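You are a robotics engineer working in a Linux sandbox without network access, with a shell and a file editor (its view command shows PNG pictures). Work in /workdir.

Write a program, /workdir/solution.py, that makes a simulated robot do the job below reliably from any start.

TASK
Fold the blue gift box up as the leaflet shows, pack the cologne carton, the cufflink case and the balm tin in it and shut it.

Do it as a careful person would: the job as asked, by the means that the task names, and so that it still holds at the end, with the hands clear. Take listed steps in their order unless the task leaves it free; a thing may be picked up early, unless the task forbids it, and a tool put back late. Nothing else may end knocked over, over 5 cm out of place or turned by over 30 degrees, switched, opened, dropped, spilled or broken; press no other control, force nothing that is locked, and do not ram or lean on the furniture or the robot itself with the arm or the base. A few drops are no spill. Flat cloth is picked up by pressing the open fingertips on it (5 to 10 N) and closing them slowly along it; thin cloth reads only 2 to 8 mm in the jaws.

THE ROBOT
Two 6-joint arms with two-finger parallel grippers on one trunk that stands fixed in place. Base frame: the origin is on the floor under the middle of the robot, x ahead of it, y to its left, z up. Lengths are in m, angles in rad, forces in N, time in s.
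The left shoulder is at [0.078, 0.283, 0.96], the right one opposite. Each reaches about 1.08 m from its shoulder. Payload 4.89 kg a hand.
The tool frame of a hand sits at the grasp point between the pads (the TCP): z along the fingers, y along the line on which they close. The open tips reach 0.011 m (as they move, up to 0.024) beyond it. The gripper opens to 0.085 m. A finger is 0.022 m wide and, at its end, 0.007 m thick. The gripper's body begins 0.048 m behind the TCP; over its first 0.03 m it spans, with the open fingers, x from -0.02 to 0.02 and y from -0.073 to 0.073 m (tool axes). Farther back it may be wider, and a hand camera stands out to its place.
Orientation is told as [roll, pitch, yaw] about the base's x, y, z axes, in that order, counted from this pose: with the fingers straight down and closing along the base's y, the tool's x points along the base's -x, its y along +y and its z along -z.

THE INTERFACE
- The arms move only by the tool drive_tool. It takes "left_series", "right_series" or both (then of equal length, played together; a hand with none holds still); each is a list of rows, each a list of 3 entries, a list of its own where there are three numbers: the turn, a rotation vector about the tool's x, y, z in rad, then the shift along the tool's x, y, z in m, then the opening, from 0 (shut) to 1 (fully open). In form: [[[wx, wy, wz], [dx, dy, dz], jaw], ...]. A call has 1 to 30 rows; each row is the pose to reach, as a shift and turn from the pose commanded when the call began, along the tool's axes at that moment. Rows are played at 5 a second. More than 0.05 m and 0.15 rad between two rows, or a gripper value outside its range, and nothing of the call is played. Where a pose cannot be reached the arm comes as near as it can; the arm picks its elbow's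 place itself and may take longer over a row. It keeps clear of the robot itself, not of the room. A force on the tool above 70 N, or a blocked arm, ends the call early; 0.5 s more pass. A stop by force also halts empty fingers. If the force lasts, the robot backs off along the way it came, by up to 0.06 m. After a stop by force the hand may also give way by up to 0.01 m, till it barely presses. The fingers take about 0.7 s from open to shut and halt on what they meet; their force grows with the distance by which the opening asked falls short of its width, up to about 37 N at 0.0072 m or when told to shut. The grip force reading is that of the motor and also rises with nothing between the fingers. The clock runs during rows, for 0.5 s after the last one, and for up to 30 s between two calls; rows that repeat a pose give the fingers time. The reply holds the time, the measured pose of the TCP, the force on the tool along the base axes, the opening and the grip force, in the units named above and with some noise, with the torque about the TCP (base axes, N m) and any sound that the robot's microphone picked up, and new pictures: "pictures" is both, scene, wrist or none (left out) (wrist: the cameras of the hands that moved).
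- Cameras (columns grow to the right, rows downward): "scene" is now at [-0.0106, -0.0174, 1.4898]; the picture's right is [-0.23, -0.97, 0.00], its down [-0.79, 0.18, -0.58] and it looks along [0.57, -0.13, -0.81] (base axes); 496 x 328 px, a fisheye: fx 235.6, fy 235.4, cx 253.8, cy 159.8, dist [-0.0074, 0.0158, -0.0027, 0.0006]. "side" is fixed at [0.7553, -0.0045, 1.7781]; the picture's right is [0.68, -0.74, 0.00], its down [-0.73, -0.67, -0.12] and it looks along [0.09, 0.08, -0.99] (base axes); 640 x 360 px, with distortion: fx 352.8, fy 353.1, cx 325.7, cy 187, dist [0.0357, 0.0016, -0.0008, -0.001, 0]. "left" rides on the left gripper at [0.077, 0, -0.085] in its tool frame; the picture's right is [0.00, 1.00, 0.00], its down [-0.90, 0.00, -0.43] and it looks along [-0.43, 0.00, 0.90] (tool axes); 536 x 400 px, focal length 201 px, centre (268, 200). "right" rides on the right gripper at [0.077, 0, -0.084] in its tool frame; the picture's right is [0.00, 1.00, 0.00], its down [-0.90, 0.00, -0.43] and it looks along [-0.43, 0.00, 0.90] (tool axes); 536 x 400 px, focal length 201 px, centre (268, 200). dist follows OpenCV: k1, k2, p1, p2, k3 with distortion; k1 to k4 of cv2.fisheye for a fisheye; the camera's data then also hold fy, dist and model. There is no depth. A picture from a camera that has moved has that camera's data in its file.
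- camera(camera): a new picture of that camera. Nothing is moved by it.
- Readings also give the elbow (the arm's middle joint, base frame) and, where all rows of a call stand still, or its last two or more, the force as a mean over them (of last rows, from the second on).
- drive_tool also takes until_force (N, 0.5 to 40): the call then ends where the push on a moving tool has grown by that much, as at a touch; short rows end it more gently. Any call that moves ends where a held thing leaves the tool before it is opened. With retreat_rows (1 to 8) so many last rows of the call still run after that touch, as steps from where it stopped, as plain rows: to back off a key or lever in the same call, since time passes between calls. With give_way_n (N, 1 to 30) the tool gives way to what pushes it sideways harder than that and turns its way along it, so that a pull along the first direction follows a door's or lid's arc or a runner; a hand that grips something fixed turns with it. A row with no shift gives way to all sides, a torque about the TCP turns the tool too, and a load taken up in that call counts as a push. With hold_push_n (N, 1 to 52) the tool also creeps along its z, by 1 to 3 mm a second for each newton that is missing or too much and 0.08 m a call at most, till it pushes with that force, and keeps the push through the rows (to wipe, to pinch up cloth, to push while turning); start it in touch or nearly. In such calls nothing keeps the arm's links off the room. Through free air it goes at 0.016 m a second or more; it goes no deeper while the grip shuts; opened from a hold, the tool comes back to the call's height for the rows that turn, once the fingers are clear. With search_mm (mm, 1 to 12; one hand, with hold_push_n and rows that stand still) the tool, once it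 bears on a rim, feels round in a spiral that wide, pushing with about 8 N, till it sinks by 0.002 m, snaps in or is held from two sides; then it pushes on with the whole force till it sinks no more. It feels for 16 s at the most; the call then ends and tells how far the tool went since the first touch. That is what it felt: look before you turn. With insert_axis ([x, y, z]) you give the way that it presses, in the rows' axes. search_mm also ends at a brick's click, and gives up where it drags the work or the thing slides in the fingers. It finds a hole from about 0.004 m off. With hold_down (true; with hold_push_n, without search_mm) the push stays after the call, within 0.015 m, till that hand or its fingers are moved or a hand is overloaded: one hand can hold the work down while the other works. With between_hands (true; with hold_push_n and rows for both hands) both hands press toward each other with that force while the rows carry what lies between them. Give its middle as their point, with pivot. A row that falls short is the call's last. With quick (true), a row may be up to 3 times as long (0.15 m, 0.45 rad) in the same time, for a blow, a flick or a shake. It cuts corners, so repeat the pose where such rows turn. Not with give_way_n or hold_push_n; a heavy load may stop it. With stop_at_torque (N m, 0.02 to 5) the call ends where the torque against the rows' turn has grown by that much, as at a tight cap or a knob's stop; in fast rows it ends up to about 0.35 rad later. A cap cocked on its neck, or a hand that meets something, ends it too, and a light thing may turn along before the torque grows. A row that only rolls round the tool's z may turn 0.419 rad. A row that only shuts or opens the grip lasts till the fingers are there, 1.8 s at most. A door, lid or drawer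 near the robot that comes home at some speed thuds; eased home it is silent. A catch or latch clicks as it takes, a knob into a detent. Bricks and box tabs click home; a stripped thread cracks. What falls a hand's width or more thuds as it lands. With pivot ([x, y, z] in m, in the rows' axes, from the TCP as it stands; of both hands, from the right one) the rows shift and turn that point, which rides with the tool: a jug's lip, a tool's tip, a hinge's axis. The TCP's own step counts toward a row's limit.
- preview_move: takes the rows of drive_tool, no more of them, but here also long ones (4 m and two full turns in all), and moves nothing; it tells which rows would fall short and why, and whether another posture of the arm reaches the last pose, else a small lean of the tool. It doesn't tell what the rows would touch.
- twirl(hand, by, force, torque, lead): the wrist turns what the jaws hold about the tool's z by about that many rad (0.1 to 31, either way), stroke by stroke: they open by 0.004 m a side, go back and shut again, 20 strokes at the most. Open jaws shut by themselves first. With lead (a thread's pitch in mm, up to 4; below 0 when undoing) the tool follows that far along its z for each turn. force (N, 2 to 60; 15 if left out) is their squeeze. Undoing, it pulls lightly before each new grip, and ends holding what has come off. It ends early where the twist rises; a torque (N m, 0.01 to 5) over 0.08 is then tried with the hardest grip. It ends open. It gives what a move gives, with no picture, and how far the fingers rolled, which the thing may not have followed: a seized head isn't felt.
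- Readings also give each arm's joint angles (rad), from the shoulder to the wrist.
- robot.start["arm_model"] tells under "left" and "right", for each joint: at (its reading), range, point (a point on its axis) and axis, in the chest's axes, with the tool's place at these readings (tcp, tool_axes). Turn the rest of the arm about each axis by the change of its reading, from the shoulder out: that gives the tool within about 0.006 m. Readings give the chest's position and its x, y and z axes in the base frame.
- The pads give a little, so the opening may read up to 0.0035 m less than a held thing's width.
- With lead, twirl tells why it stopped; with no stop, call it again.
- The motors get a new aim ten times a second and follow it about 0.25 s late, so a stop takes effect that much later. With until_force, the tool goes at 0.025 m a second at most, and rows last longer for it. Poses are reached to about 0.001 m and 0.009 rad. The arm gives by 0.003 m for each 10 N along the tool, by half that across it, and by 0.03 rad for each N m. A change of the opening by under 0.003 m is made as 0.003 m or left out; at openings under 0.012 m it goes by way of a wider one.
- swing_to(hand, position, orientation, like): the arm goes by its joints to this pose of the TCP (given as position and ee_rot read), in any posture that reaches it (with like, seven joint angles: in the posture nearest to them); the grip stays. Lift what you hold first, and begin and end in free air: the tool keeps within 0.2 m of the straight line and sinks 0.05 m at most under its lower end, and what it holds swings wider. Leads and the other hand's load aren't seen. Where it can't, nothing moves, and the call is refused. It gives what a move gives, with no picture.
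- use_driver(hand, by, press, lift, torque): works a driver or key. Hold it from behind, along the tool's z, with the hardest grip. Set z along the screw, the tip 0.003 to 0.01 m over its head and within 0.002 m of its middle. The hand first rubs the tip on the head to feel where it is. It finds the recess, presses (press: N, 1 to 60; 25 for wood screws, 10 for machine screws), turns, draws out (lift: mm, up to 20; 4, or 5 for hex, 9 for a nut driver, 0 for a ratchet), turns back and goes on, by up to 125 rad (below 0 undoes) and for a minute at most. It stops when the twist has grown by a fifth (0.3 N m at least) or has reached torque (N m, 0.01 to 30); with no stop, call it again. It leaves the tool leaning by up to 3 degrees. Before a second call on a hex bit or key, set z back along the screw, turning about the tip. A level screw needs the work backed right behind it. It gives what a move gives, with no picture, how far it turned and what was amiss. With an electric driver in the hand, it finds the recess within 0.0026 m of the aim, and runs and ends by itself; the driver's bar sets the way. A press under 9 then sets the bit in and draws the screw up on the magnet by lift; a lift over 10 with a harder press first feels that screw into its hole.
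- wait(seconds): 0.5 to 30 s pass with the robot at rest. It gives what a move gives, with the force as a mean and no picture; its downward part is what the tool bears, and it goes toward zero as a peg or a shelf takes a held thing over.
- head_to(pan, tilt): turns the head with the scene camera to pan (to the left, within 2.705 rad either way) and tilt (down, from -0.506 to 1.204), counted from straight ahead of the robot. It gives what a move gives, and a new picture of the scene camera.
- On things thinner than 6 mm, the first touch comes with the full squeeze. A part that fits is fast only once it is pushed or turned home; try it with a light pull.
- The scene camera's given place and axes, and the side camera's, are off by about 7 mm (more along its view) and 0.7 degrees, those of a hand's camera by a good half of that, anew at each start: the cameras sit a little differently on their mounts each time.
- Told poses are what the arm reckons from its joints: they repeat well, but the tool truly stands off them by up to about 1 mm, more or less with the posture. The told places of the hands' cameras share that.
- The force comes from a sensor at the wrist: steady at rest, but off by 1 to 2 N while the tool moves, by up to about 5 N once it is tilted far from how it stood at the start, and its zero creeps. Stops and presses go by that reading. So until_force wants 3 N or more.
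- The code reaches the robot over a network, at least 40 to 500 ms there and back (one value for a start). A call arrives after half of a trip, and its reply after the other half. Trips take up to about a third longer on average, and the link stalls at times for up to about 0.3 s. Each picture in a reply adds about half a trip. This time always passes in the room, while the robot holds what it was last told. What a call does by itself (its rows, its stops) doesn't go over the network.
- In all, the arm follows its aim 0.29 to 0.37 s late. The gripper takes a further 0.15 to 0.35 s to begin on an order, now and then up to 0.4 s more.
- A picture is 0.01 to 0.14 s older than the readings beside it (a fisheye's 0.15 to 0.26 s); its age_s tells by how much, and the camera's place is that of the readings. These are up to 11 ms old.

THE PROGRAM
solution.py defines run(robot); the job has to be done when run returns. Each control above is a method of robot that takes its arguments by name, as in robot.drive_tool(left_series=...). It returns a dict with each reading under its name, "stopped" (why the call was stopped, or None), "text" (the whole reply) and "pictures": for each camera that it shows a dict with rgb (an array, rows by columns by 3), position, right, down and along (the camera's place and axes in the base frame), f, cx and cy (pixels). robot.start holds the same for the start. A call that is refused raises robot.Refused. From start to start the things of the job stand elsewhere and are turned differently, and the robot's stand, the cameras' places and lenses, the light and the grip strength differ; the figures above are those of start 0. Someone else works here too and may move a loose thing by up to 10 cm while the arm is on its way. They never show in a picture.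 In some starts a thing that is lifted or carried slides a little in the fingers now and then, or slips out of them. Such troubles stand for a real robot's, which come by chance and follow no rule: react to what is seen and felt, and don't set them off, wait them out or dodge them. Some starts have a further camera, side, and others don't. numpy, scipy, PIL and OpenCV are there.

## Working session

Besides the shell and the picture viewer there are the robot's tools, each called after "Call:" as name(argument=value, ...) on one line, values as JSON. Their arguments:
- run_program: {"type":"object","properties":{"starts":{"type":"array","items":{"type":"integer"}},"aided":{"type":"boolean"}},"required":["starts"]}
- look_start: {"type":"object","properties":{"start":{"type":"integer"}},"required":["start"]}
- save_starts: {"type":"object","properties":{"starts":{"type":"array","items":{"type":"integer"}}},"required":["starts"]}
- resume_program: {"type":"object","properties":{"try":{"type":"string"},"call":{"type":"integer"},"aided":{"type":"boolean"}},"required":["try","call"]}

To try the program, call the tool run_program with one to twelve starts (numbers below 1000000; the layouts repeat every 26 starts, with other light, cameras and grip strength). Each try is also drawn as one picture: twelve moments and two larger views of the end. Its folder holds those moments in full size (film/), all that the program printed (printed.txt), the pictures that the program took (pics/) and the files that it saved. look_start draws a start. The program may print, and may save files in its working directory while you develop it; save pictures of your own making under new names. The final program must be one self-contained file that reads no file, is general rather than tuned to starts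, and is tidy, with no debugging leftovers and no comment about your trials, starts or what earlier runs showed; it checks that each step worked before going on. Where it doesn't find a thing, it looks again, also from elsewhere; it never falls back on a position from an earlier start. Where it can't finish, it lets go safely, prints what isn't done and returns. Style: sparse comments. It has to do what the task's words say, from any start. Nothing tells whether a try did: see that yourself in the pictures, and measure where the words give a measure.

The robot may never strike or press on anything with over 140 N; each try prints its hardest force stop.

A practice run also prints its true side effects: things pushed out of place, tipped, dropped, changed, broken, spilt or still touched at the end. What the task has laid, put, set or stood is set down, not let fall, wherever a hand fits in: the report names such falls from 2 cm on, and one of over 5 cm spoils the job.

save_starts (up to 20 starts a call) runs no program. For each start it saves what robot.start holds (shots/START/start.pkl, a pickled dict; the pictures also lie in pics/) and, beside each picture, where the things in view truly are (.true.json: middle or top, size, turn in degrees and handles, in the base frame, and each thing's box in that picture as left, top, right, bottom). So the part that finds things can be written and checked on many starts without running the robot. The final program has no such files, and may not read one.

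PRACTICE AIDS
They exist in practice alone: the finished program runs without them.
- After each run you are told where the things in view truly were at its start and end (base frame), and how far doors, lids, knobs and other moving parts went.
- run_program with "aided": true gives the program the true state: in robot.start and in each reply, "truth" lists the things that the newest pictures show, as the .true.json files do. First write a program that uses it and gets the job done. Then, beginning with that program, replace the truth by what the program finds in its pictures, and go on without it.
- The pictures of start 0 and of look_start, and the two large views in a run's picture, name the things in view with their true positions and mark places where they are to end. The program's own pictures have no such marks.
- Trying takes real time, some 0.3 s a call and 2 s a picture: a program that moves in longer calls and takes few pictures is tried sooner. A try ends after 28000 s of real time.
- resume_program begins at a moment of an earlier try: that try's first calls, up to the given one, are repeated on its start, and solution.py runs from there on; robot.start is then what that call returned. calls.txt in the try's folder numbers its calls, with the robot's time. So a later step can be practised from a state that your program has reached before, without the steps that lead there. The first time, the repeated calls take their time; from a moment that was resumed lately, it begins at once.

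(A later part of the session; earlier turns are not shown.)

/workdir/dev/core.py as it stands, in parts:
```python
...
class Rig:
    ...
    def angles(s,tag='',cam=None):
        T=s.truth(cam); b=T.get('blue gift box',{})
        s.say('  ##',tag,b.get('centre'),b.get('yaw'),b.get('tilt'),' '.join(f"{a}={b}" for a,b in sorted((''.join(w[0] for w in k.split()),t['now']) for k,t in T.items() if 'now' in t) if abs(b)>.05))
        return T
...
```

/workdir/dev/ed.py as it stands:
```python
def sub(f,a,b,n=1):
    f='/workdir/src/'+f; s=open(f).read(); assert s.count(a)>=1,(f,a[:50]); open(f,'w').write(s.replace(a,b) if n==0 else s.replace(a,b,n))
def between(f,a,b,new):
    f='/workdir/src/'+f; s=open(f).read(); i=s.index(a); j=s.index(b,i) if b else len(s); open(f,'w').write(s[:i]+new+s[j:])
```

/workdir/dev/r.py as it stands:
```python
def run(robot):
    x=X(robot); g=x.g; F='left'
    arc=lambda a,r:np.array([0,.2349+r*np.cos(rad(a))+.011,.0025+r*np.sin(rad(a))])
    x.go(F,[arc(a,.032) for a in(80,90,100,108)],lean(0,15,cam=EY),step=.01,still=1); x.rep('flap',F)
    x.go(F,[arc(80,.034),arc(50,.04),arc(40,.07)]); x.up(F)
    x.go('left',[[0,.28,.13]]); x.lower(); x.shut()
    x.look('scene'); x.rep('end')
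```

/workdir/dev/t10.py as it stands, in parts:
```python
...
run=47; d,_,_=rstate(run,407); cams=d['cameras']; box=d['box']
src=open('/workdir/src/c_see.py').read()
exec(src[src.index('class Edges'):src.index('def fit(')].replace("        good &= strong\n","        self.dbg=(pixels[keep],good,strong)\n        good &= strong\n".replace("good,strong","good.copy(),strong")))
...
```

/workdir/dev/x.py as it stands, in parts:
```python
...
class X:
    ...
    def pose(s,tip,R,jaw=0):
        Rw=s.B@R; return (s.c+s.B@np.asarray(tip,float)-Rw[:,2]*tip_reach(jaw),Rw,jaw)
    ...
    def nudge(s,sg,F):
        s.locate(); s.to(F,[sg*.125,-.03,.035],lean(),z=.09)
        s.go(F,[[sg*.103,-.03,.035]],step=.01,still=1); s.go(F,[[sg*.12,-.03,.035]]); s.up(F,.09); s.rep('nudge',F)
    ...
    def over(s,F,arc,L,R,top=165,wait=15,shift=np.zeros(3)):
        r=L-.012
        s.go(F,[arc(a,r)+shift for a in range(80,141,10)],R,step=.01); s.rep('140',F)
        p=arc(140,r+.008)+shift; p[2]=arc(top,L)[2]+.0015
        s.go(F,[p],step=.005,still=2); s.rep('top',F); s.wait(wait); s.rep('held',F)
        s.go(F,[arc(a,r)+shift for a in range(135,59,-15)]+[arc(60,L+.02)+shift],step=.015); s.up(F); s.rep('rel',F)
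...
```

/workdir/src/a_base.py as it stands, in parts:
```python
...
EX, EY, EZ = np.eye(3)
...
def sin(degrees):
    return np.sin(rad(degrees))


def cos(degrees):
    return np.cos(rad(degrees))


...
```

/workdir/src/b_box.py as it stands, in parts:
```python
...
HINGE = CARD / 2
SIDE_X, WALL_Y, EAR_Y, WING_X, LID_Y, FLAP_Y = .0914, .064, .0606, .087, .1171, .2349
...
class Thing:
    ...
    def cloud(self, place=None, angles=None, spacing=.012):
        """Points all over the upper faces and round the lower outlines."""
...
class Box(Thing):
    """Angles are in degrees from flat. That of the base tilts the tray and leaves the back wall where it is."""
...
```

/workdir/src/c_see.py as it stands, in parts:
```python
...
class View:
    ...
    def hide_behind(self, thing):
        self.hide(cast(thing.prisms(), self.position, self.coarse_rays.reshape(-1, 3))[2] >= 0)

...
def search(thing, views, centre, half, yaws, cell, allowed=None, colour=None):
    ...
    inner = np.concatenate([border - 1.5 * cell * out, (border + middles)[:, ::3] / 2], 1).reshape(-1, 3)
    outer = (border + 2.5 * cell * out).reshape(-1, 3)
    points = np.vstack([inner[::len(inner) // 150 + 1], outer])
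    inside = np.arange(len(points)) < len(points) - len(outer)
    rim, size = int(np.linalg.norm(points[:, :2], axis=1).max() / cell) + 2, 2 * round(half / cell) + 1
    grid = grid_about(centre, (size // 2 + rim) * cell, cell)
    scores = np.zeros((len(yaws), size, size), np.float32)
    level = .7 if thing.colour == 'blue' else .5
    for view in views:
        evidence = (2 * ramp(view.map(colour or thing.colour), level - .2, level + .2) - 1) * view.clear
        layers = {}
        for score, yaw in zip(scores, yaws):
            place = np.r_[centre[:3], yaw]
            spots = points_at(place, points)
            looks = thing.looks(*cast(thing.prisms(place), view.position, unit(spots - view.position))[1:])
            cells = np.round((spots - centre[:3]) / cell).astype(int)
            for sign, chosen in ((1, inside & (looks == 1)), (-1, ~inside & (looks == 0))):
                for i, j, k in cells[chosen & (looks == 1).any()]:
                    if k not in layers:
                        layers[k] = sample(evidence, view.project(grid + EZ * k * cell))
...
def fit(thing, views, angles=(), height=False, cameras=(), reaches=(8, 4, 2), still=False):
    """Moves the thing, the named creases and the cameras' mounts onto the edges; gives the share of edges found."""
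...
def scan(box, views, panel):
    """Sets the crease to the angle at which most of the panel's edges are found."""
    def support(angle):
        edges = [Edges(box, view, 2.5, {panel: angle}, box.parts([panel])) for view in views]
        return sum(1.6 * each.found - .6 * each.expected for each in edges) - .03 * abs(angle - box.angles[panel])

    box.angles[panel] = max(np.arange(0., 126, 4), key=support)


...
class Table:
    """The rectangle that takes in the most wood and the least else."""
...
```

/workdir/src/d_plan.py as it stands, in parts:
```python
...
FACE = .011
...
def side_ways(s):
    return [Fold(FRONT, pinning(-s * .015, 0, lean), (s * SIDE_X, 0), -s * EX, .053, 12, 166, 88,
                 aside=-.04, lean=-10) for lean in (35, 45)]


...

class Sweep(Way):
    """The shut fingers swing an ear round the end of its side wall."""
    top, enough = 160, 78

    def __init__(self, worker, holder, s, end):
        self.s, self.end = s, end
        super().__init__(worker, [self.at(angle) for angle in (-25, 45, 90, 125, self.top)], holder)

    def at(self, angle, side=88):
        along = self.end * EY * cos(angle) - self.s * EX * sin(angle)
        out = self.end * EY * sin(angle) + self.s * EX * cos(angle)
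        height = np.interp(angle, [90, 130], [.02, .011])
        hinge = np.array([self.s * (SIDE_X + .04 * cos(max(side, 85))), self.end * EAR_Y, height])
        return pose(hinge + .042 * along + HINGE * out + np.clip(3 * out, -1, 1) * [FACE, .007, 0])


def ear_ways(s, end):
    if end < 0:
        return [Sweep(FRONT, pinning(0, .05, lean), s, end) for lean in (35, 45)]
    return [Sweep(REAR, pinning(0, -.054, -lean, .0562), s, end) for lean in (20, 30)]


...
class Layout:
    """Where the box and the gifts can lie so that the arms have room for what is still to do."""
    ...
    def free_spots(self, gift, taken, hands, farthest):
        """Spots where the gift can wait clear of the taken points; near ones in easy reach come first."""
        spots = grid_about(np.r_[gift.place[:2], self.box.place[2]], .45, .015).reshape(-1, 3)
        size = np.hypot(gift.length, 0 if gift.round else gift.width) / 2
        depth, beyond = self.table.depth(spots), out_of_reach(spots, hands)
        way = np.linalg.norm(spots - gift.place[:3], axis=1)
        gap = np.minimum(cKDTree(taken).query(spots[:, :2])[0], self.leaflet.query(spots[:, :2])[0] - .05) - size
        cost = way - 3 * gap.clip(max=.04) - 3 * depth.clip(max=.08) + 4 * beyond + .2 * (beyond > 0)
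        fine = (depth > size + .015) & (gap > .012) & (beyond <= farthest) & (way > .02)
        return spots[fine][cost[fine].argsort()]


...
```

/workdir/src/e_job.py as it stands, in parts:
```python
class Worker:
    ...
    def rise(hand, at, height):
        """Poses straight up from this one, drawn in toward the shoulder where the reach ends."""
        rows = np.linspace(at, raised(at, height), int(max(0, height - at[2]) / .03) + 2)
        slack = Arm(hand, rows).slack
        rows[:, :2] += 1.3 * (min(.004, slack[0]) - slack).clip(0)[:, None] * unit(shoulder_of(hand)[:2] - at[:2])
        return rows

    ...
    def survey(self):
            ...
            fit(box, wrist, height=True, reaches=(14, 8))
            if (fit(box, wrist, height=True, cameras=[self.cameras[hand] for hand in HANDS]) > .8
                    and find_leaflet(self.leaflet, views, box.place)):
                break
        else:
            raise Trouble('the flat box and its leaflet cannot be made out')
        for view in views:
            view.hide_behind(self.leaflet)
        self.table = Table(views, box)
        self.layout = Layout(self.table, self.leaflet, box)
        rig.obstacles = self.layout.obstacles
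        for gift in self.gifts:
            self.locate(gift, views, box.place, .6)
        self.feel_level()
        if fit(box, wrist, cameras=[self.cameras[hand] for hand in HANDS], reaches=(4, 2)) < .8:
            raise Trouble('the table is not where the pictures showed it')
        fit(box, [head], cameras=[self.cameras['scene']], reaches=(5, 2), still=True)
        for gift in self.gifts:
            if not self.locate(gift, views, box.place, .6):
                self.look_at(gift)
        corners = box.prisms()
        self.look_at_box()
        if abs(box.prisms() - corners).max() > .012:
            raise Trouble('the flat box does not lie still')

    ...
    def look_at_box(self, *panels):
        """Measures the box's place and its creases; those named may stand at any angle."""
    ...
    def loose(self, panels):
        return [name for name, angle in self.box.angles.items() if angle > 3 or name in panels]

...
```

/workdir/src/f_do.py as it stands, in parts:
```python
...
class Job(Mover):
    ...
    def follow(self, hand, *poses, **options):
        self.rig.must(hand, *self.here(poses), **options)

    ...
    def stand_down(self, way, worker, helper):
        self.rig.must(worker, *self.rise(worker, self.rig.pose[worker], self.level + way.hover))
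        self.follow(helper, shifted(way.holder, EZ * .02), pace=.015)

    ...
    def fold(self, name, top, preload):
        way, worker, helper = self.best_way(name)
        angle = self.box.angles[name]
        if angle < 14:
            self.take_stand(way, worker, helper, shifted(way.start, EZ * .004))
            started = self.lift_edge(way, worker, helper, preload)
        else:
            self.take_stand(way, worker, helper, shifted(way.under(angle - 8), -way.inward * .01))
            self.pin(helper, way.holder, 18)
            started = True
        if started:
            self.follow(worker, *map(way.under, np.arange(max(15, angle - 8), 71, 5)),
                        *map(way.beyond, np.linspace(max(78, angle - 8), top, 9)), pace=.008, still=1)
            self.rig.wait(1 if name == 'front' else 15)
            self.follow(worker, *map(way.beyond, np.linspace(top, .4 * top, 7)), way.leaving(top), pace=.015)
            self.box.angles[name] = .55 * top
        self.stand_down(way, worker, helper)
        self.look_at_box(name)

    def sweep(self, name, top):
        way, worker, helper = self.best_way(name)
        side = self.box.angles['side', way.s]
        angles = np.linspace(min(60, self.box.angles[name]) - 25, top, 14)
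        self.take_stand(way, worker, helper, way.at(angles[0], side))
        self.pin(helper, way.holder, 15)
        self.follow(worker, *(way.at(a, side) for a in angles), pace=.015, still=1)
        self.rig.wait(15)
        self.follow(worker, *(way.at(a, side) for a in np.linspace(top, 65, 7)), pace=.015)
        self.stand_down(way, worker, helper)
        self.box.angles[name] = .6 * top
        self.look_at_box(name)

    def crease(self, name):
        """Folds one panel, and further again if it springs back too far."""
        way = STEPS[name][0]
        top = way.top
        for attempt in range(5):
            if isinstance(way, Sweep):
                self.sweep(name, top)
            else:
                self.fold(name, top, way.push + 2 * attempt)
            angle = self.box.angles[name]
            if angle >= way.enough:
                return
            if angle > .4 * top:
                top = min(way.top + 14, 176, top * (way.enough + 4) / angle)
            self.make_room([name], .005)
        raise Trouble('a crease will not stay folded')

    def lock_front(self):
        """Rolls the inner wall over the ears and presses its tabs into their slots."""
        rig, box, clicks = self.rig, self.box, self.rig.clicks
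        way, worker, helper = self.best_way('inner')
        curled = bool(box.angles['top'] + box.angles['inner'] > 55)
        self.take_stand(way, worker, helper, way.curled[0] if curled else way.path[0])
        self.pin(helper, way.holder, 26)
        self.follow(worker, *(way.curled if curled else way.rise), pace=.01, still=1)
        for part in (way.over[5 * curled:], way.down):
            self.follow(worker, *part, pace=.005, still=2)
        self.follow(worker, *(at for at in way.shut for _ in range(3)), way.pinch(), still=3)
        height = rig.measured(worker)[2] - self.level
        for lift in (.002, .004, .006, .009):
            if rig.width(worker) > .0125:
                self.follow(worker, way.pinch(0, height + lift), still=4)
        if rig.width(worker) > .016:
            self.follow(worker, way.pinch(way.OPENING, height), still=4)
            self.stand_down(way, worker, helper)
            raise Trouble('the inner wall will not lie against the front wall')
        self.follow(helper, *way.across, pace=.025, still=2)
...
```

```bash
cd /workdir && cat runs/050_start0/log.txt | cut -c1-150; dev/raw 50 256 290 | cut -c1-150; echo; dev/raw 49_start0 257 286 | cut -c1-150; echo;  dev/raw 49_start2 242 268 | cut -c1-150
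```

```text
   peek 264 rise iw=3 rs=81 wt=6 rbe=-7 rfe=95 fw=86 lfe=98 ls=80
   peek 267 over0 iw=11 rs=81 wt=15 rbe=-7 rfe=114 fw=93 lfe=111 ls=80
   peek 270 over3 iw=13 rs=81 wt=33 rbe=-7 rfe=119 fw=94 lfe=114 ls=80
   peek 273 over5 iw=13 rs=81 wt=56 rbe=-7 rfe=111 fw=93 lfe=109 ls=80
   peek 276 over7 iw=30 rs=82 wt=54 rbe=-7 rfe=112 fw=93 lfe=111 ls=82
   peek 279 down iw=45 rs=84 wt=49 rbe=-7 rfe=111 fw=92 lfe=110 ls=84
   peek 282 down iw=84 rs=89 wt=61 rbe=-7 rfe=89 fw=87 lfe=89 ls=89
   peek 285 down iw=83 rs=87 wt=60 rbe=-7 rfe=91 fw=90 lfe=92 ls=87
end 285 632s real 44 cpu 1
257 d l [41.6 25. 15.4] [1.8 1. -0.2] w0.0/29 [39.2 -121.2 210.3] [-0.7 0. 0.1] w0.0/30
258 d r [41.5 25.1 15.4] [1.7 1. 0.3] w0.0/29 [41.8 -196.8 46.5] [0.6 0.4 0.6] w48.3/0
259 d l [41.9 25.4 4.3] [-1.5 0.7 11.4] w0.0/29 [41.6 -196.9 46.9] [0.5 0.7 0.8] w48.3/0
260 d l [41.9 25.4 4.1] [-4.3 1. 21.4] w0.0/29 [41.3 -197.1 47.2] [0.6 0.5 0.9] w48.3/0
261 d l [42.1 25.4 4.2] [-5.7 0.9 26.1] w0.0/29 [41.1 -197.1 47.3] [0.4 0.6 0.7] w48.3/0
262 d r [42.4 25.4 4.2] [-4.3 0.6 25.7] w0.0/29 [41.3 -93.6 83.6] [0.4 -0.5 0.2] w48.3/0
265 d r [42.5 25.5 4.3] [-3.4 0.9 25.7] w0.0/30 [41.4 -68.3 77.3] [-0.4 -2.3 3.6] w48.9/0
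268 d r [42.7 25.6 4.3] [-3.1 0.9 25.4] w0.0/29 [41.7 -57.4 68.3] [0.6 -0.2 5.4] w49.1/2
271 d r [42.7 25.6 4.3] [-2.7 0.9 25.5] w0.0/29 [41.6 -49.8 55.6] [1.7 0.9 5.8] w49.1/2
274 d r [42.8 25.6 4.3] [-1.8 1. 24.8] w0.0/29 [41.8 -48.5 47.9] [-0.8 -4.5 15.7] w50.0/4
277 d r [43. 25.7 4.2] [-0.3 1.2 23.8] w0.0/29 [42.1 -48.6 43.3] [-4.7 -6.1 30.8] w51.6/10
280 d r [43.1 25.7 4.3] [-2.6 3.2 26.4] w0.0/29 [41.8 -47.6 31.6] [2.3 -1. 5.3] w50.0/2
283 d r [43.3 25.8 4.3] [-1.6 0.8 25.3] w0.0/29 [41.8 -50.8 18.3] [0. 0.6 3.1] w48.3/1

257 d l [42.1 25.3 15.7] [1.5 0.9 0.1] w0.0/29 [39.3 -121.4 210.2] [-0.1 0.2 0.] w0.0/30
258 d r [42. 25.4 15.7] [1.8 0.9 0.3] w0.0/29 [41.9 -197.1 46.9] [0.6 0.7 1.1] w48.3/0
259 d l [42.2 25.5 4.3] [-2. 1.4 11.7] w0.0/28 [41.6 -197.2 47.1] [0.4 0.8 0.8] w48.3/0
260 d l [42.3 25.4 4.2] [-4.7 1.1 21.3] w0.0/29 [41.4 -197.2 47.3] [0.5 0.7 0.8] w48.3/0
261 d l [42.4 25.4 4.2] [-3.2 1.6 25.4] w0.0/29 [41.2 -196.9 47.4] [0.7 0.7 0.7] w48.3/0
262 d r [42.6 25.4 4.2] [-2.6 1.3 25.1] w0.0/29 [41.1 -93.2 83.7] [-0.4 -0.7 0.3] w48.3/0
263 d r [42.8 25.6 4.2] [-1.8 1.8 24.4] w0.0/29 [41.7 -48.1 48.2] [-0.6 -4.5 17.6] w50.0/4
264 d r [42.8 25.7 4.3] [-2.2 2. 25.1] w0.0/30 [42.2 -50.5 21.3] [1. 1.2 5.2] w53.7/1
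265 d r [43. 25.6 4.3] [-1.6 1.3 24.4] w0.0/29 [41.7 -60.2 22.3] [-0.3 0.8 7.9] w35.1/14
266 d r [43. 25.6 4.3] [-1.7 1.5 25.1] w0.0/29 [41.4 -61.3 24.6] [-1. -0.4 0.] w35.1/12
267 d r [43.1 25.6 4.3] [-1.6 1.3 24.9] w0.0/29 [41.7 -61.4 27.2] [-0.4 -0.9 0.3] w35.1/12
268 d r [43.1 25.7 4.3] [-1.6 1.6 25.1] w0.0/29 [41.3 -60.8 29.] [0.8 -1.3 -0.1] w35.1/13
269 d r [43.2 25.7 4.3] [-1.4 1.7 24.7] w0.0/29 [41.5 -60.5 32.1] [-1.3 -1.3 -0.7] w35.1/13
270 d l [-60.7 -58.9 74.] [1.8 1.5 1.2] w0.0/29 [42.1 -60.3 32.] [-0.1 -0.5 1.] w35.1/12
271 d l [-60.7 -59. 67.5] [1.2 0.7 8.1] w0.0/26 [42.1 -60.5 31.9] [0.4 -1.2 0.4] w35.1/12
272 d l [-60.6 -59.5 67.1] [-0.2 1.5 17.2] w0.0/27 [42. -60.4 31.9] [1. -1.7 0.] w35.1/12
273 d l [-60.6 -59.4 66.9] [0.7 1. 21.9] w0.0/27 [42.1 -60.4 31.9] [1.1 -1.6 0.] w35.1/11
274 d r [-60.5 -57.9 66.4] [-0.6 4.6 21.7] w0.0/27 [42.1 -60.2 24.7] [0. -1.9 4.6] w35.1/11
275 d r [-60.5 -58.7 65.7] [0. 3.2 20.9] w0.0/27 [42.1 -60.6 23.8] [0.2 -2. 3.1] w35.1/10
276 d l [-60.5 -58.7 65.4] [-1.1 3.3 27.8] w0.0/27 [42.1 -60.5 23.8] [1.1 -1.3 2.9] w35.1/11
277 d r [-60.2 -59.2 64.6] [-0.3 2.3 25.8] w0.0/27 [42. -60.8 23.1] [0.9 -0.5 1.9] w35.1/11
278 d r [-60.2 -59.4 64.] [-0.1 2. 24.8] w0.0/26 [42. -61. 22.9] [0.8 -1.3 1.4] w35.1/11
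279 d l [-60.2 -59.4 63.8] [-1.1 2.1 33.8] w0.0/27 [41.9 -60.6 23.2] [1.1 -0.1 1.5] w35.1/11
280 d r [-60.2 -59.3 63.7] [-0.7 1.7 33.7] w0.0/27 [42. -60.6 23.2] [1.3 0.2 1.7] w35.1/11
281 d r [-60.1 -59.3 63.6] [-0.7 1.9 33.3] w0.0/27 [41.9 -60.6 23.2] [1.3 -0.1 1.9] w35.1/11
282 d r [-60. -59.4 64.4] [0.1 1.7 5.4] w0.0/27 [41.8 -60.7 25.1] [-1.8 -1.2 4.9] w35.1/1
283 d l [-59.8 -59.6 63.1] [-0.3 2.2 37.3] w0.0/27 [41.9 -61.1 26.1] [1.2 -1.1 4.5] w34.8/1
284 d r [-59.7 -59.4 63.1] [-0.3 2.7 37.1] w0.0/27 [41.9 -60.1 24.6] [0.1 0. 8.7] w35.1/1
285 d l [-60.7 9.6 78.5] [2.4 1.5 1.2] w0.0/29 [41.8 -60.5 22.5] [-1.4 -0.6 6.6] w35.1/1
286 d r [-60.8 9.6 78.6] [1.9 1.6 1.5] w0.0/29 [41.7 -61.5 118.8] [-0.3 0.2 0.2] w29.7/0

242 d l [41.6 24.7 15.] [-0.9 -0.3 1.5] w0.0/15 [31.8 -134.8 210.2] [0.4 0.3 0.4] w0.0/16
243 d r [41.8 24.8 15.3] [-1.2 -0.3 1.6] w0.0/14 [42. -196.6 47.3] [0.9 -1.3 0.9] w47.7/0
244 d l [42.3 24.5 4.5] [-4.6 0.2 12.] w0.0/15 [41.8 -196.7 47.5] [1.2 -1.1 0.7] w47.7/0
245 d l [42.4 24.5 4.3] [-7. 0.5 21.8] w0.0/14 [41.7 -196.7 47.8] [1.1 -1.3 0.8] w47.7/0
246 d l [42.5 24.4 4.3] [-8.6 0.5 25.9] w0.0/14 [41.6 -196.7 48.] [1.3 -1.2 0.8] w47.7/0
247 d r [42.8 24.6 4.5] [-7. 0. 25.8] w0.0/14 [42.1 -92.6 83.9] [1.2 -1.6 0.7] w47.7/0
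248 d r [43.1 24.6 4.5] [-6.3 0.3 25.8] w0.0/14 [42.2 -48.1 40.4] [3. -1.8 3.] w48.0/1
249 d r [43.2 24.6 4.5] [-6.2 -0.1 25.7] w0.0/15 [42.5 -51.5 18.4] [1.2 0.8 4.1] w48.0/1
250 d r [44. 24.8 4.5] [-4.5 -0.5 25.9] w0.0/14 [42.3 -60.6 15.] [-2.3 0.7 0.3] w9.6/11
251 d l [-61. -59. 73.7] [0.5 2.4 2.5] w0.0/14 [43.1 -60.4 16.1] [-0.5 -0.1 -0.1] w9.3/11
252 d l [-60.6 -59.3 65.8] [-0.8 2. 8.5] w0.0/15 [43.3 -60.3 15.8] [1.3 -0.1 -0.1] w9.3/11
253 d l [-60.5 -59.4 65.5] [-2.2 3.3 18.] w0.0/14 [43.5 -60.4 15.3] [2.1 -0.5 0.1] w9.3/11
254 d l [-60.6 -59.6 65.4] [-2. 3.6 22.1] w0.0/14 [43.5 -60.5 15.2] [2.5 -0.4 -0.1] w9.3/11
255 d r [-60.5 -59.9 64.8] [-1.3 2.2 20.8] w0.0/15 [43.2 -60.3 15.6] [0.5 2.3 1.9] w13.1/1
256 d r [-60.5 -59.5 64.6] [-1.2 3.3 20.4] w0.0/14 [42.8 -61. 14.9] [1.6 -0.4 0.] w9.3/20
257 d l [-60.5 -59.6 64.5] [-2.7 4.9 27.4] w0.0/15 [42.8 -61. 14.9] [1.6 -0.9 0.1] w9.3/19
258 d l [-60.5 -59.7 64.3] [-2.8 3.2 31.2] w0.0/13 [42.8 -61. 14.8] [2.3 -0.4 0.2] w9.3/20
259 d r [-60.7 -59.6 63.2] [-2.2 3.3 29.] w0.0/10 [42.4 -60.9 15.4] [-0.4 0.1 0.] w12.5/0
260 d r [-60.6 -59.6 63.1] [-2.1 3.2 29.] w0.0/10 [42.7 -60.3 15.5] [-0.6 0.1 0.2] w30.4/0
261 d l [-60.5 -59.9 62.8] [-2.9 5. 33.] w0.0/10 [42.6 -60.3 15.7] [-0.2 -0.1 0.2] w30.4/0
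262 d l [-61.3 10.3 80.8] [-0.1 1.6 2.2] w0.0/14 [43.2 -60.2 15.1] [-0.1 -0. 0.2] w30.4/0
263 d r [-61.2 10. 80.7] [-0.1 1.7 2.4] w0.0/15 [43. -60.4 120.2] [0.5 -0.5 0.] w30.4/0
264 d r [-61.2 10. 80.8] [-0.4 1.6 2.3] w0.0/14 [40.5 -119.5 209.8] [-0.1 0.2 0.4] w0.0/16
265 d l [40.3 149.7 210.2] [-0.1 -0.1 1.6] w0.0/14 [40.2 -119.5 210.] [0.3 0.2 -0.1] w0.0/16
268 d r [39.7 148.9 210.2] [-0.3 -0.3 1.5] w0.0/14 [-0.1 -53.7 67.3] [0.9 -1.3 0.7] w0.0/16
```

```bash
cd /workdir
dev/rs 49_start0 256 'rig,box=j.rig,j.box
way, worker, helper = j.best_way("inner")
j.take_stand(way, worker, helper, way.path[0]); j.pin(helper, way.holder, 26)
j.follow(worker,*way.rise,pace=.01); j.follow(worker,*way.over[:7],pace=.005,still=10); peek("p1",worker)
j.follow(worker,*way.over[6::-1],*way.rise[:2:-1],pace=.01,still=2); peek("back",worker)
j.follow(worker,*way.rise[3:],pace=.01,still=1); peek("rise",worker)
for k in (0,3,6):
    j.follow(worker,*way.over[k:k+3],pace=.005,still=1); peek("o%d"%(k+2),worker)
for at in way.down:
    j.follow(worker,at,pace=.005,still=1); peek("down",worker)
j.follow(worker, *(at for at in way.shut for _ in range(3)), way.pinch(), still=3); peek("shut",worker)'
```

```text
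(no output)
```

Call:
resume_program(try="049_start0", call=256, aided=true)

```text
start 0: the program ran to its end; ended at 644 s after 26 calls; force stops 0; side effects: gift box is still touched; gift box front is still touched; gift box inner is still touched; picture: runs/052_start0/film.png
truly, at the start (base frame, m): blue gift box middle [0.809, 0.103, 0.741], turned -8.0 degrees; cologne carton middle [0.99, 0.021, 0.751], turned -3.0 degrees; blue gift box inside top [0.809, 0.105, 0.743], turned -8.0 degrees; cufflink case middle [0.535, -0.058, 0.751], turned -31.0 degrees; balm tin middle [1.02, 0.122, 0.75], turned 142.0 degrees; gift box leaflet middle [0.794, 0.528, 0.873], turned 8.0 degrees; blue gift box left lid wing middle [0.728, 0.295, 0.741], turned to 0.0 degrees (shut 90.0, open 0.0); blue gift box lid flap middle [0.844, 0.358, 0.741], turned to -0.0 degrees (shut 90.0, open 0.0); blue gift box lid middle [0.833, 0.278, 0.741], turned to -0.0 degrees (shut 90.0, open 0.0); blue gift box left back ear middle [0.705, 0.208, 0.741], turned to 0.0 degrees (shut 90.0, open 0.0); blue gift box back wall middle [0.822, 0.193, 0.741], turned to -0.0 degrees (shut 90.0, open 0.0); blue gift box right lid wing middle [0.939, 0.266, 0.741], turned to 0.0 degrees (shut 90.0, open 0.0); blue gift box left side middle [0.692, 0.119, 0.741], turned to -0.0 degrees (shut 90.0, open 0.0); blue gift box right back ear middle [0.938, 0.176, 0.741], turned to 0.0 degrees (shut 90.0, open 0.0); blue gift box left front ear middle [0.68, 0.03, 0.741], turned to -0.0 degrees (shut 90.0, open 0.0); blue gift box inner wall middle [0.789, -0.046, 0.741], turned to -0.0 degrees (shut 90.0, open 0.0)
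truly, at the end (base frame, m): blue gift box middle [0.68, 0.053, 0.741], turned -7.0 degrees; cologne carton middle [0.884, -0.052, 0.751], turned -3.0 degrees; blue gift box inside top [0.68, 0.054, 0.743], turned -7.0 degrees; cufflink case middle [0.549, 0.318, 0.751], turned -30.0 degrees; balm tin middle [0.917, 0.136, 0.75], turned 142.0 degrees; blue gift box right front ear middle [0.735, -0.015, 0.769], turned to 90.0 degrees (shut 90.0, open 0.0); blue gift box inner wall middle [0.673, -0.005, 0.772], turned to 121.1 degrees (shut 90.0, open 0.0); blue gift box front wall middle [0.672, -0.011, 0.768], turned to 90.5 degrees (shut 90.0, open 0.0); blue gift box wall top middle [0.673, -0.008, 0.796], turned to 58.3 degrees (shut 90.0, open 0.0); blue gift box right side middle [0.772, 0.042, 0.768], turned to 87.6 degrees (shut 90.0, open 0.0); blue gift box back wall middle [0.691, 0.143, 0.741], turned to 0.1 degrees (shut 90.0, open 0.0); blue gift box right back ear middle [0.786, 0.13, 0.768], turned to -7.3 degrees (shut 90.0, open 0.0); blue gift box left front ear middle [0.61, 0.0, 0.769], turned to 90.0 degrees (shut 90.0, open 0.0); blue gift box left side middle [0.588, 0.064, 0.768], turned to 87.6 degrees (shut 90.0, open 0.0); blue gift box left back ear middle [0.598, 0.153, 0.768], turned to -0.7 degrees (shut 90.0, open 0.0); blue gift box lid middle [0.701, 0.228, 0.742], turned to -0.0 degrees (shut 90.0, open 0.0)
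truly, parts that move: blue gift box left lid wing turns from 90 (shut) to 0 (open) degrees: 0 at the start, 0 to 0 on the way, 0 at the end; blue gift box lid flap turns from 90 (shut) to 0 (open) degrees: -0 at the start, -0 to -0 on the way, 0 at the end; blue gift box lid turns from 90 (shut) to 0 (open) degrees: -0 at the start, -0 to -0 on the way, -0 at the end; blue gift box left back ear turns from 90 (shut) to 0 (open) degrees: 0 at the start, -14.1 to 0.3 on the way, -0.7 at the end; blue gift box back wall turns from 90 (shut) to 0 (open) degrees: -0 at the start, -0 to 0.1 on the way, 0.1 at the end; blue gift box right lid wing turns from 90 (shut) to 0 (open) degrees: 0 at the start, 0 to 0 on the way, 0 at the end; blue gift box left side turns from 90 (shut) to 0 (open) degrees: -0 at the start, -0 to 141.4 on the way, 87.6 at the end; blue gift box right back ear turns from 90 (shut) to 0 (open) degrees: 0 at the start, -19 to 0 on the way, -7.3 at the end
```

```bash
cd /workdir && dev/lg 52; dev/raw 52 261 300 | cut -d' ' -f1,11-
```

```text
== /workdir/runs/052_start0
   peek 264 p1 wt=57 rfe=111 iw=13 fw=93 rs=81 rbe=-7 lfe=109 ls=80
   peek 266 back wt=30 rfe=95 fw=56 rs=81 rbe=-7 lfe=98 ls=80
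   peek 268 rise wt=32 rfe=95 fw=73 rs=81 rbe=-7 lfe=98 ls=80
   peek 270 o2 wt=38 rfe=95 iw=4 fw=86 rs=81 rbe=-7 lfe=98 ls=80
   peek 272 o5 wt=48 rfe=100 iw=12 fw=92 rs=81 rbe=-7 lfe=100 ls=81
   peek 274 o8 wt=40 rfe=98 iw=54 fw=91 rs=82 rbe=-7 lfe=98 ls=82
   peek 276 down wt=36 rfe=93 iw=84 fw=91 rs=83 rbe=-7 lfe=93 ls=83
   peek 278 down wt=38 rfe=93 iw=92 fw=91 rs=84 rbe=-7 lfe=93 ls=84
   peek 280 down wt=42 rfe=91 iw=99 fw=90 rs=85 rbe=-7 lfe=91 ls=85
   peek 282 shut wt=58 rfe=90 iw=121 fw=90 rs=88 rbe=-7 lfe=90 ls=88
end 282 643s real 75 cpu 1
261 [41.1 -197. 47.3] [0. 0.5 0.6] w48.3/0
262 [41.4 -93.6 83.6] [-0.1 -0.5 0.] w48.3/0
263 [41.9 -49.7 55.7] [1.4 0.7 5.4] w49.1/2
265 [41.4 -126.2 78.4] [0.4 0.7 0.5] w48.3/0
267 [41.3 -93.1 84.2] [0.5 -0.2 0.3] w48.3/0
269 [41.2 -68.4 76.] [0.9 -0.5 1.7] w48.3/0
271 [41.5 -53.7 62.] [0.3 -2.3 5.] w48.9/0
273 [41.7 -47.9 45.9] [-1.6 -2.4 12.2] w50.0/4
275 [40.9 -47.4 29.] [-0.1 0.8 5.5] w49.1/2
277 [42.1 -48.7 23.6] [0.3 1.6 7.5] w49.7/3
279 [42.2 -49.8 19.4] [-0.4 2. 5.2] w49.1/3
281 [40.5 -61.2 16.2] [-1.8 -1.7 0.2] w9.2/36
```

```bash
cd /workdir && python3 - <<'E'
exec(open('dev/ed.py').read())
# sides and ears
sub('d_plan.py',".053, 12, 166, 88,",".053, 12, 157, 84,")
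between('d_plan.py','class Sweep(Way):','def ear_ways',"""class Sweep(Way):
    \"\"\"The shut fingers swing an ear round the end of its side wall, then set that wall upright again.\"\"\"
    top, enough = 160, 78

    def __init__(self, worker, holder, s, end):
        self.s, self.end = s, end
        self.nudge = [pose([s * (SIDE_X + FACE + x), end * y, .02]) for x, y in ((.025, .075), (.022, .045), (0, .045))]
        super().__init__(worker, [*(self.at(angle) for angle in (-45, 45, 90, 125, self.top)), self.nudge[1]], holder)

    def at(self, angle, side=88):
        along = self.end * EY * cos(angle) - self.s * EX * sin(angle)
        out = self.end * EY * sin(angle) + self.s * EX * cos(angle)
        height = np.interp(angle, [90, 130], [.02, .011])
        hinge = np.array([self.s * (SIDE_X + .04 * cos(np.clip(side, 85, 90))), self.end * EAR_Y, height])
        return pose(hinge + .042 * along + HINGE * out + np.clip(3 * out, -1, 1) * [FACE, .007, 0])


""")
sub('f_do.py',"""        self.follow(worker, *(way.at(a, side) for a in np.linspace(top, 65, 7)), pace=.015)
""","""        self.follow(worker, *(way.at(a, side) for a in np.linspace(top, 65, 7)), pace=.015)
        if self.box.angles['inner'] < 45:
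            self.follow(worker, way.at(30, side), *way.nudge, way.nudge[-1], way.nudge[1], pace=.01)
""")
sub('f_do.py',"angles = np.linspace(min(60, self.box.angles[name]) - 25, top, 14)","angles = np.linspace(min(60, self.box.angles[name]) - 25, top, 15)")
sub('f_do.py',"""            self.box.angles[name] = .55 * top
        self.stand_down(way, worker, helper)
        self.look_at_box(name)
""","""            self.box.angles[name] = .55 * top
        self.stand_down(way, worker, helper)
        self.look_at_box(name, *(panel for panel in Box.PANELS if name[0] == 'side' and Box.PANELS[panel][0] == name))
""")
sub('f_do.py',"top = min(way.top + 14, 176, top * (way.enough + 4) / angle)","top = min(way.top + (5 if name[0] == 'side' else 14), top * (way.enough + 4) / angle)")
sub('c_see.py',"box.angles[panel] = max(np.arange(0., 126, 4), key=support)","box.angles[panel] = max(np.arange(-48. if panel[0] == 'ear' else 0., 126, 4), key=support)")
sub('e_job.py',"if angle > 3 or name in panels]","if abs(angle) > 3 or name in panels]")
# two passes
sub('f_do.py',"""        self.follow(worker, *(way.curled if curled else way.rise), pace=.01, still=1)
""","""        self.follow(worker, *(way.curled if curled else way.rise), pace=.01, still=1)
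        if not curled:
            self.follow(worker, *way.over[:7], pace=.005, still=10)
            self.follow(worker, *way.over[6::-1], *way.rise[:2:-1], *way.rise[3:], pace=.01, still=1)
""")
# leaflet height
sub('e_job.py',"""        self.layout = Layout(self.table, self.leaflet, box)
        rig.obstacles = self.layout.obstacles
        for gift in self.gifts:
""","""        rig.obstacles = cKDTree(self.leaflet.cloud())
        for gift in self.gifts:
""")
sub('e_job.py',"""        fit(box, [head], cameras=[self.cameras['scene']], reaches=(5, 2), still=True)
""","""        fit(box, [head], cameras=[self.cameras['scene']], reaches=(5, 2), still=True)
        self.leaflet.place[2] = self.level
        fit(self.leaflet, views, reaches=(5, 3))
        self.layout = Layout(self.table, self.leaflet, box)
        rig.obstacles = self.layout.obstacles
        for view in views:
            view.hide_behind(self.leaflet)
""")
sub('e_job.py',"""        for view in views:
            view.hide_behind(self.leaflet)
        self.table = Table(views, box)
""","""        self.table = Table(views, box)
""")
sub('d_plan.py',"self.leaflet.query(spots[:, :2])[0] - .05)","self.leaflet.query(spots[:, :2])[0] - .06)")
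E
grep -n "hide_behind" src/*.py | grep -v "^src/r.py"; cat dev/t5.py | cut -c1-250
```

```text
src/c_see.py:54:    def hide_behind(self, thing):
src/e_job.py:25:            view.hide_behind(self.leaflet)
src/e_job.py:176:            view.hide_behind(self.leaflet)
exec(open('/workdir/dev/ld.py').read())
rooms=pickle.load(open('/workdir/dev/rooms.pkl','rb')); ims=[]
def world(s):
    P,L,tb=rooms[s]; T=truth(s); b=Box(); b.place=P.copy(); l=Leaflet(); l.place=L; tab=Table.__new__(Table); tab.__dict__.update(tb)
    if s==7: l.place=np.array([.90,.27,.74,rad(-41)])
    G=[Gift('cologne carton','cream',(.088,.032,.023),(0,1,0)),Gift('cufflink case','red',(.05,.04,.022)),Gift('balm tin','green',(.049,.049,.02),round_=True)]
    for g in G: g.place=np.r_[T[g.name]['centre'][:2],.74,rad(T[g.name]['yaw'])]
    return b,l,tab,G
if __name__=='__main__':
  for s in range(26):
    b,l,tab,G=world(s); lay=Layout(tab,l,b); t=time.time(); m0=lay.margins(b.place[None],list(STEPS),-1)[0]
    p=lay.best_place(list(STEPS),G); m=lay.margins(p[None],list(STEPS))[0]
    try: R=lay.route(p,G)
    except Trouble: R=p[None]; print('NO ROUTE')
    blk=[g.name[1] for g in G if lay.in_the_way(g,R,lay.footprint([])).any() or lay.in_the_way(g,p[None],lay.footprint(STEPS))[0]]
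    print(s,int(m0*1e3),int(m*1e3),(p*[100,100,0,57.3]).astype(int)[[0,1,3]],'turn',int(np.degrees(wrap(p[3]-b.place[3]))),blk,round(time.time()-t))
    v=View(Camera(),start(s)['pictures']['scene'],{h:pose([.4,.4*OUTWARD[h],1.1]) for h in HANDS})
    Gd=grid_about(np.array([.7,0,.74]),.6,.005)[::-1,::-1].transpose(1,0,2); im=cv2.remap(v.picture['rgb'],v.project(Gd).astype('f'),None,1)
    px=lambda p:(int((.6-p[1])/.005),int((1.3-p[0])/.005))
    for q in l.cloud(spacing=.04): cv2.circle(im,px(q),0,(255,0,255))
    for q in b.prisms(p): cv2.polylines(im,[np.array([px(k) for k in q[0]])],True,(255,255,0))
    cv2.putText(im,str(s),(5,20),0,.7,(255,0,0),2); ims.append(im)
  show([ims[i:i+7] for i in range(0,26,7)])
```

```bash
cd /workdir; ls; wc -l src/*.py 2>/dev/null | grep -v r.py; cat src/mk; cat src/fin
```

```text
__pycache__
dev
pics
runs
shots
solution.py
src
start0
v
   268 src/a_base.py
   159 src/b_box.py
   287 src/c_see.py
   315 src/d_plan.py
   284 src/e_job.py
   480 src/f_do.py
    10 src/g_run.py
     2 src/m.py
    28 src/t_survey.py
   106 src/z_dev.py
  1953 total
#!/bin/sh
cd /workdir/src; cat a_base.py b_box.py c_see.py d_plan.py e_job.py f_do.py z_dev.py ${1:-m.py} > ../solution.py; python3 -m py_compile ../solution.py
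#!/bin/sh
cd /workdir/src; cat a_base.py b_box.py c_see.py d_plan.py e_job.py f_do.py g_run.py > ../solution.py; python3 -m py_compile ../solution.py
```

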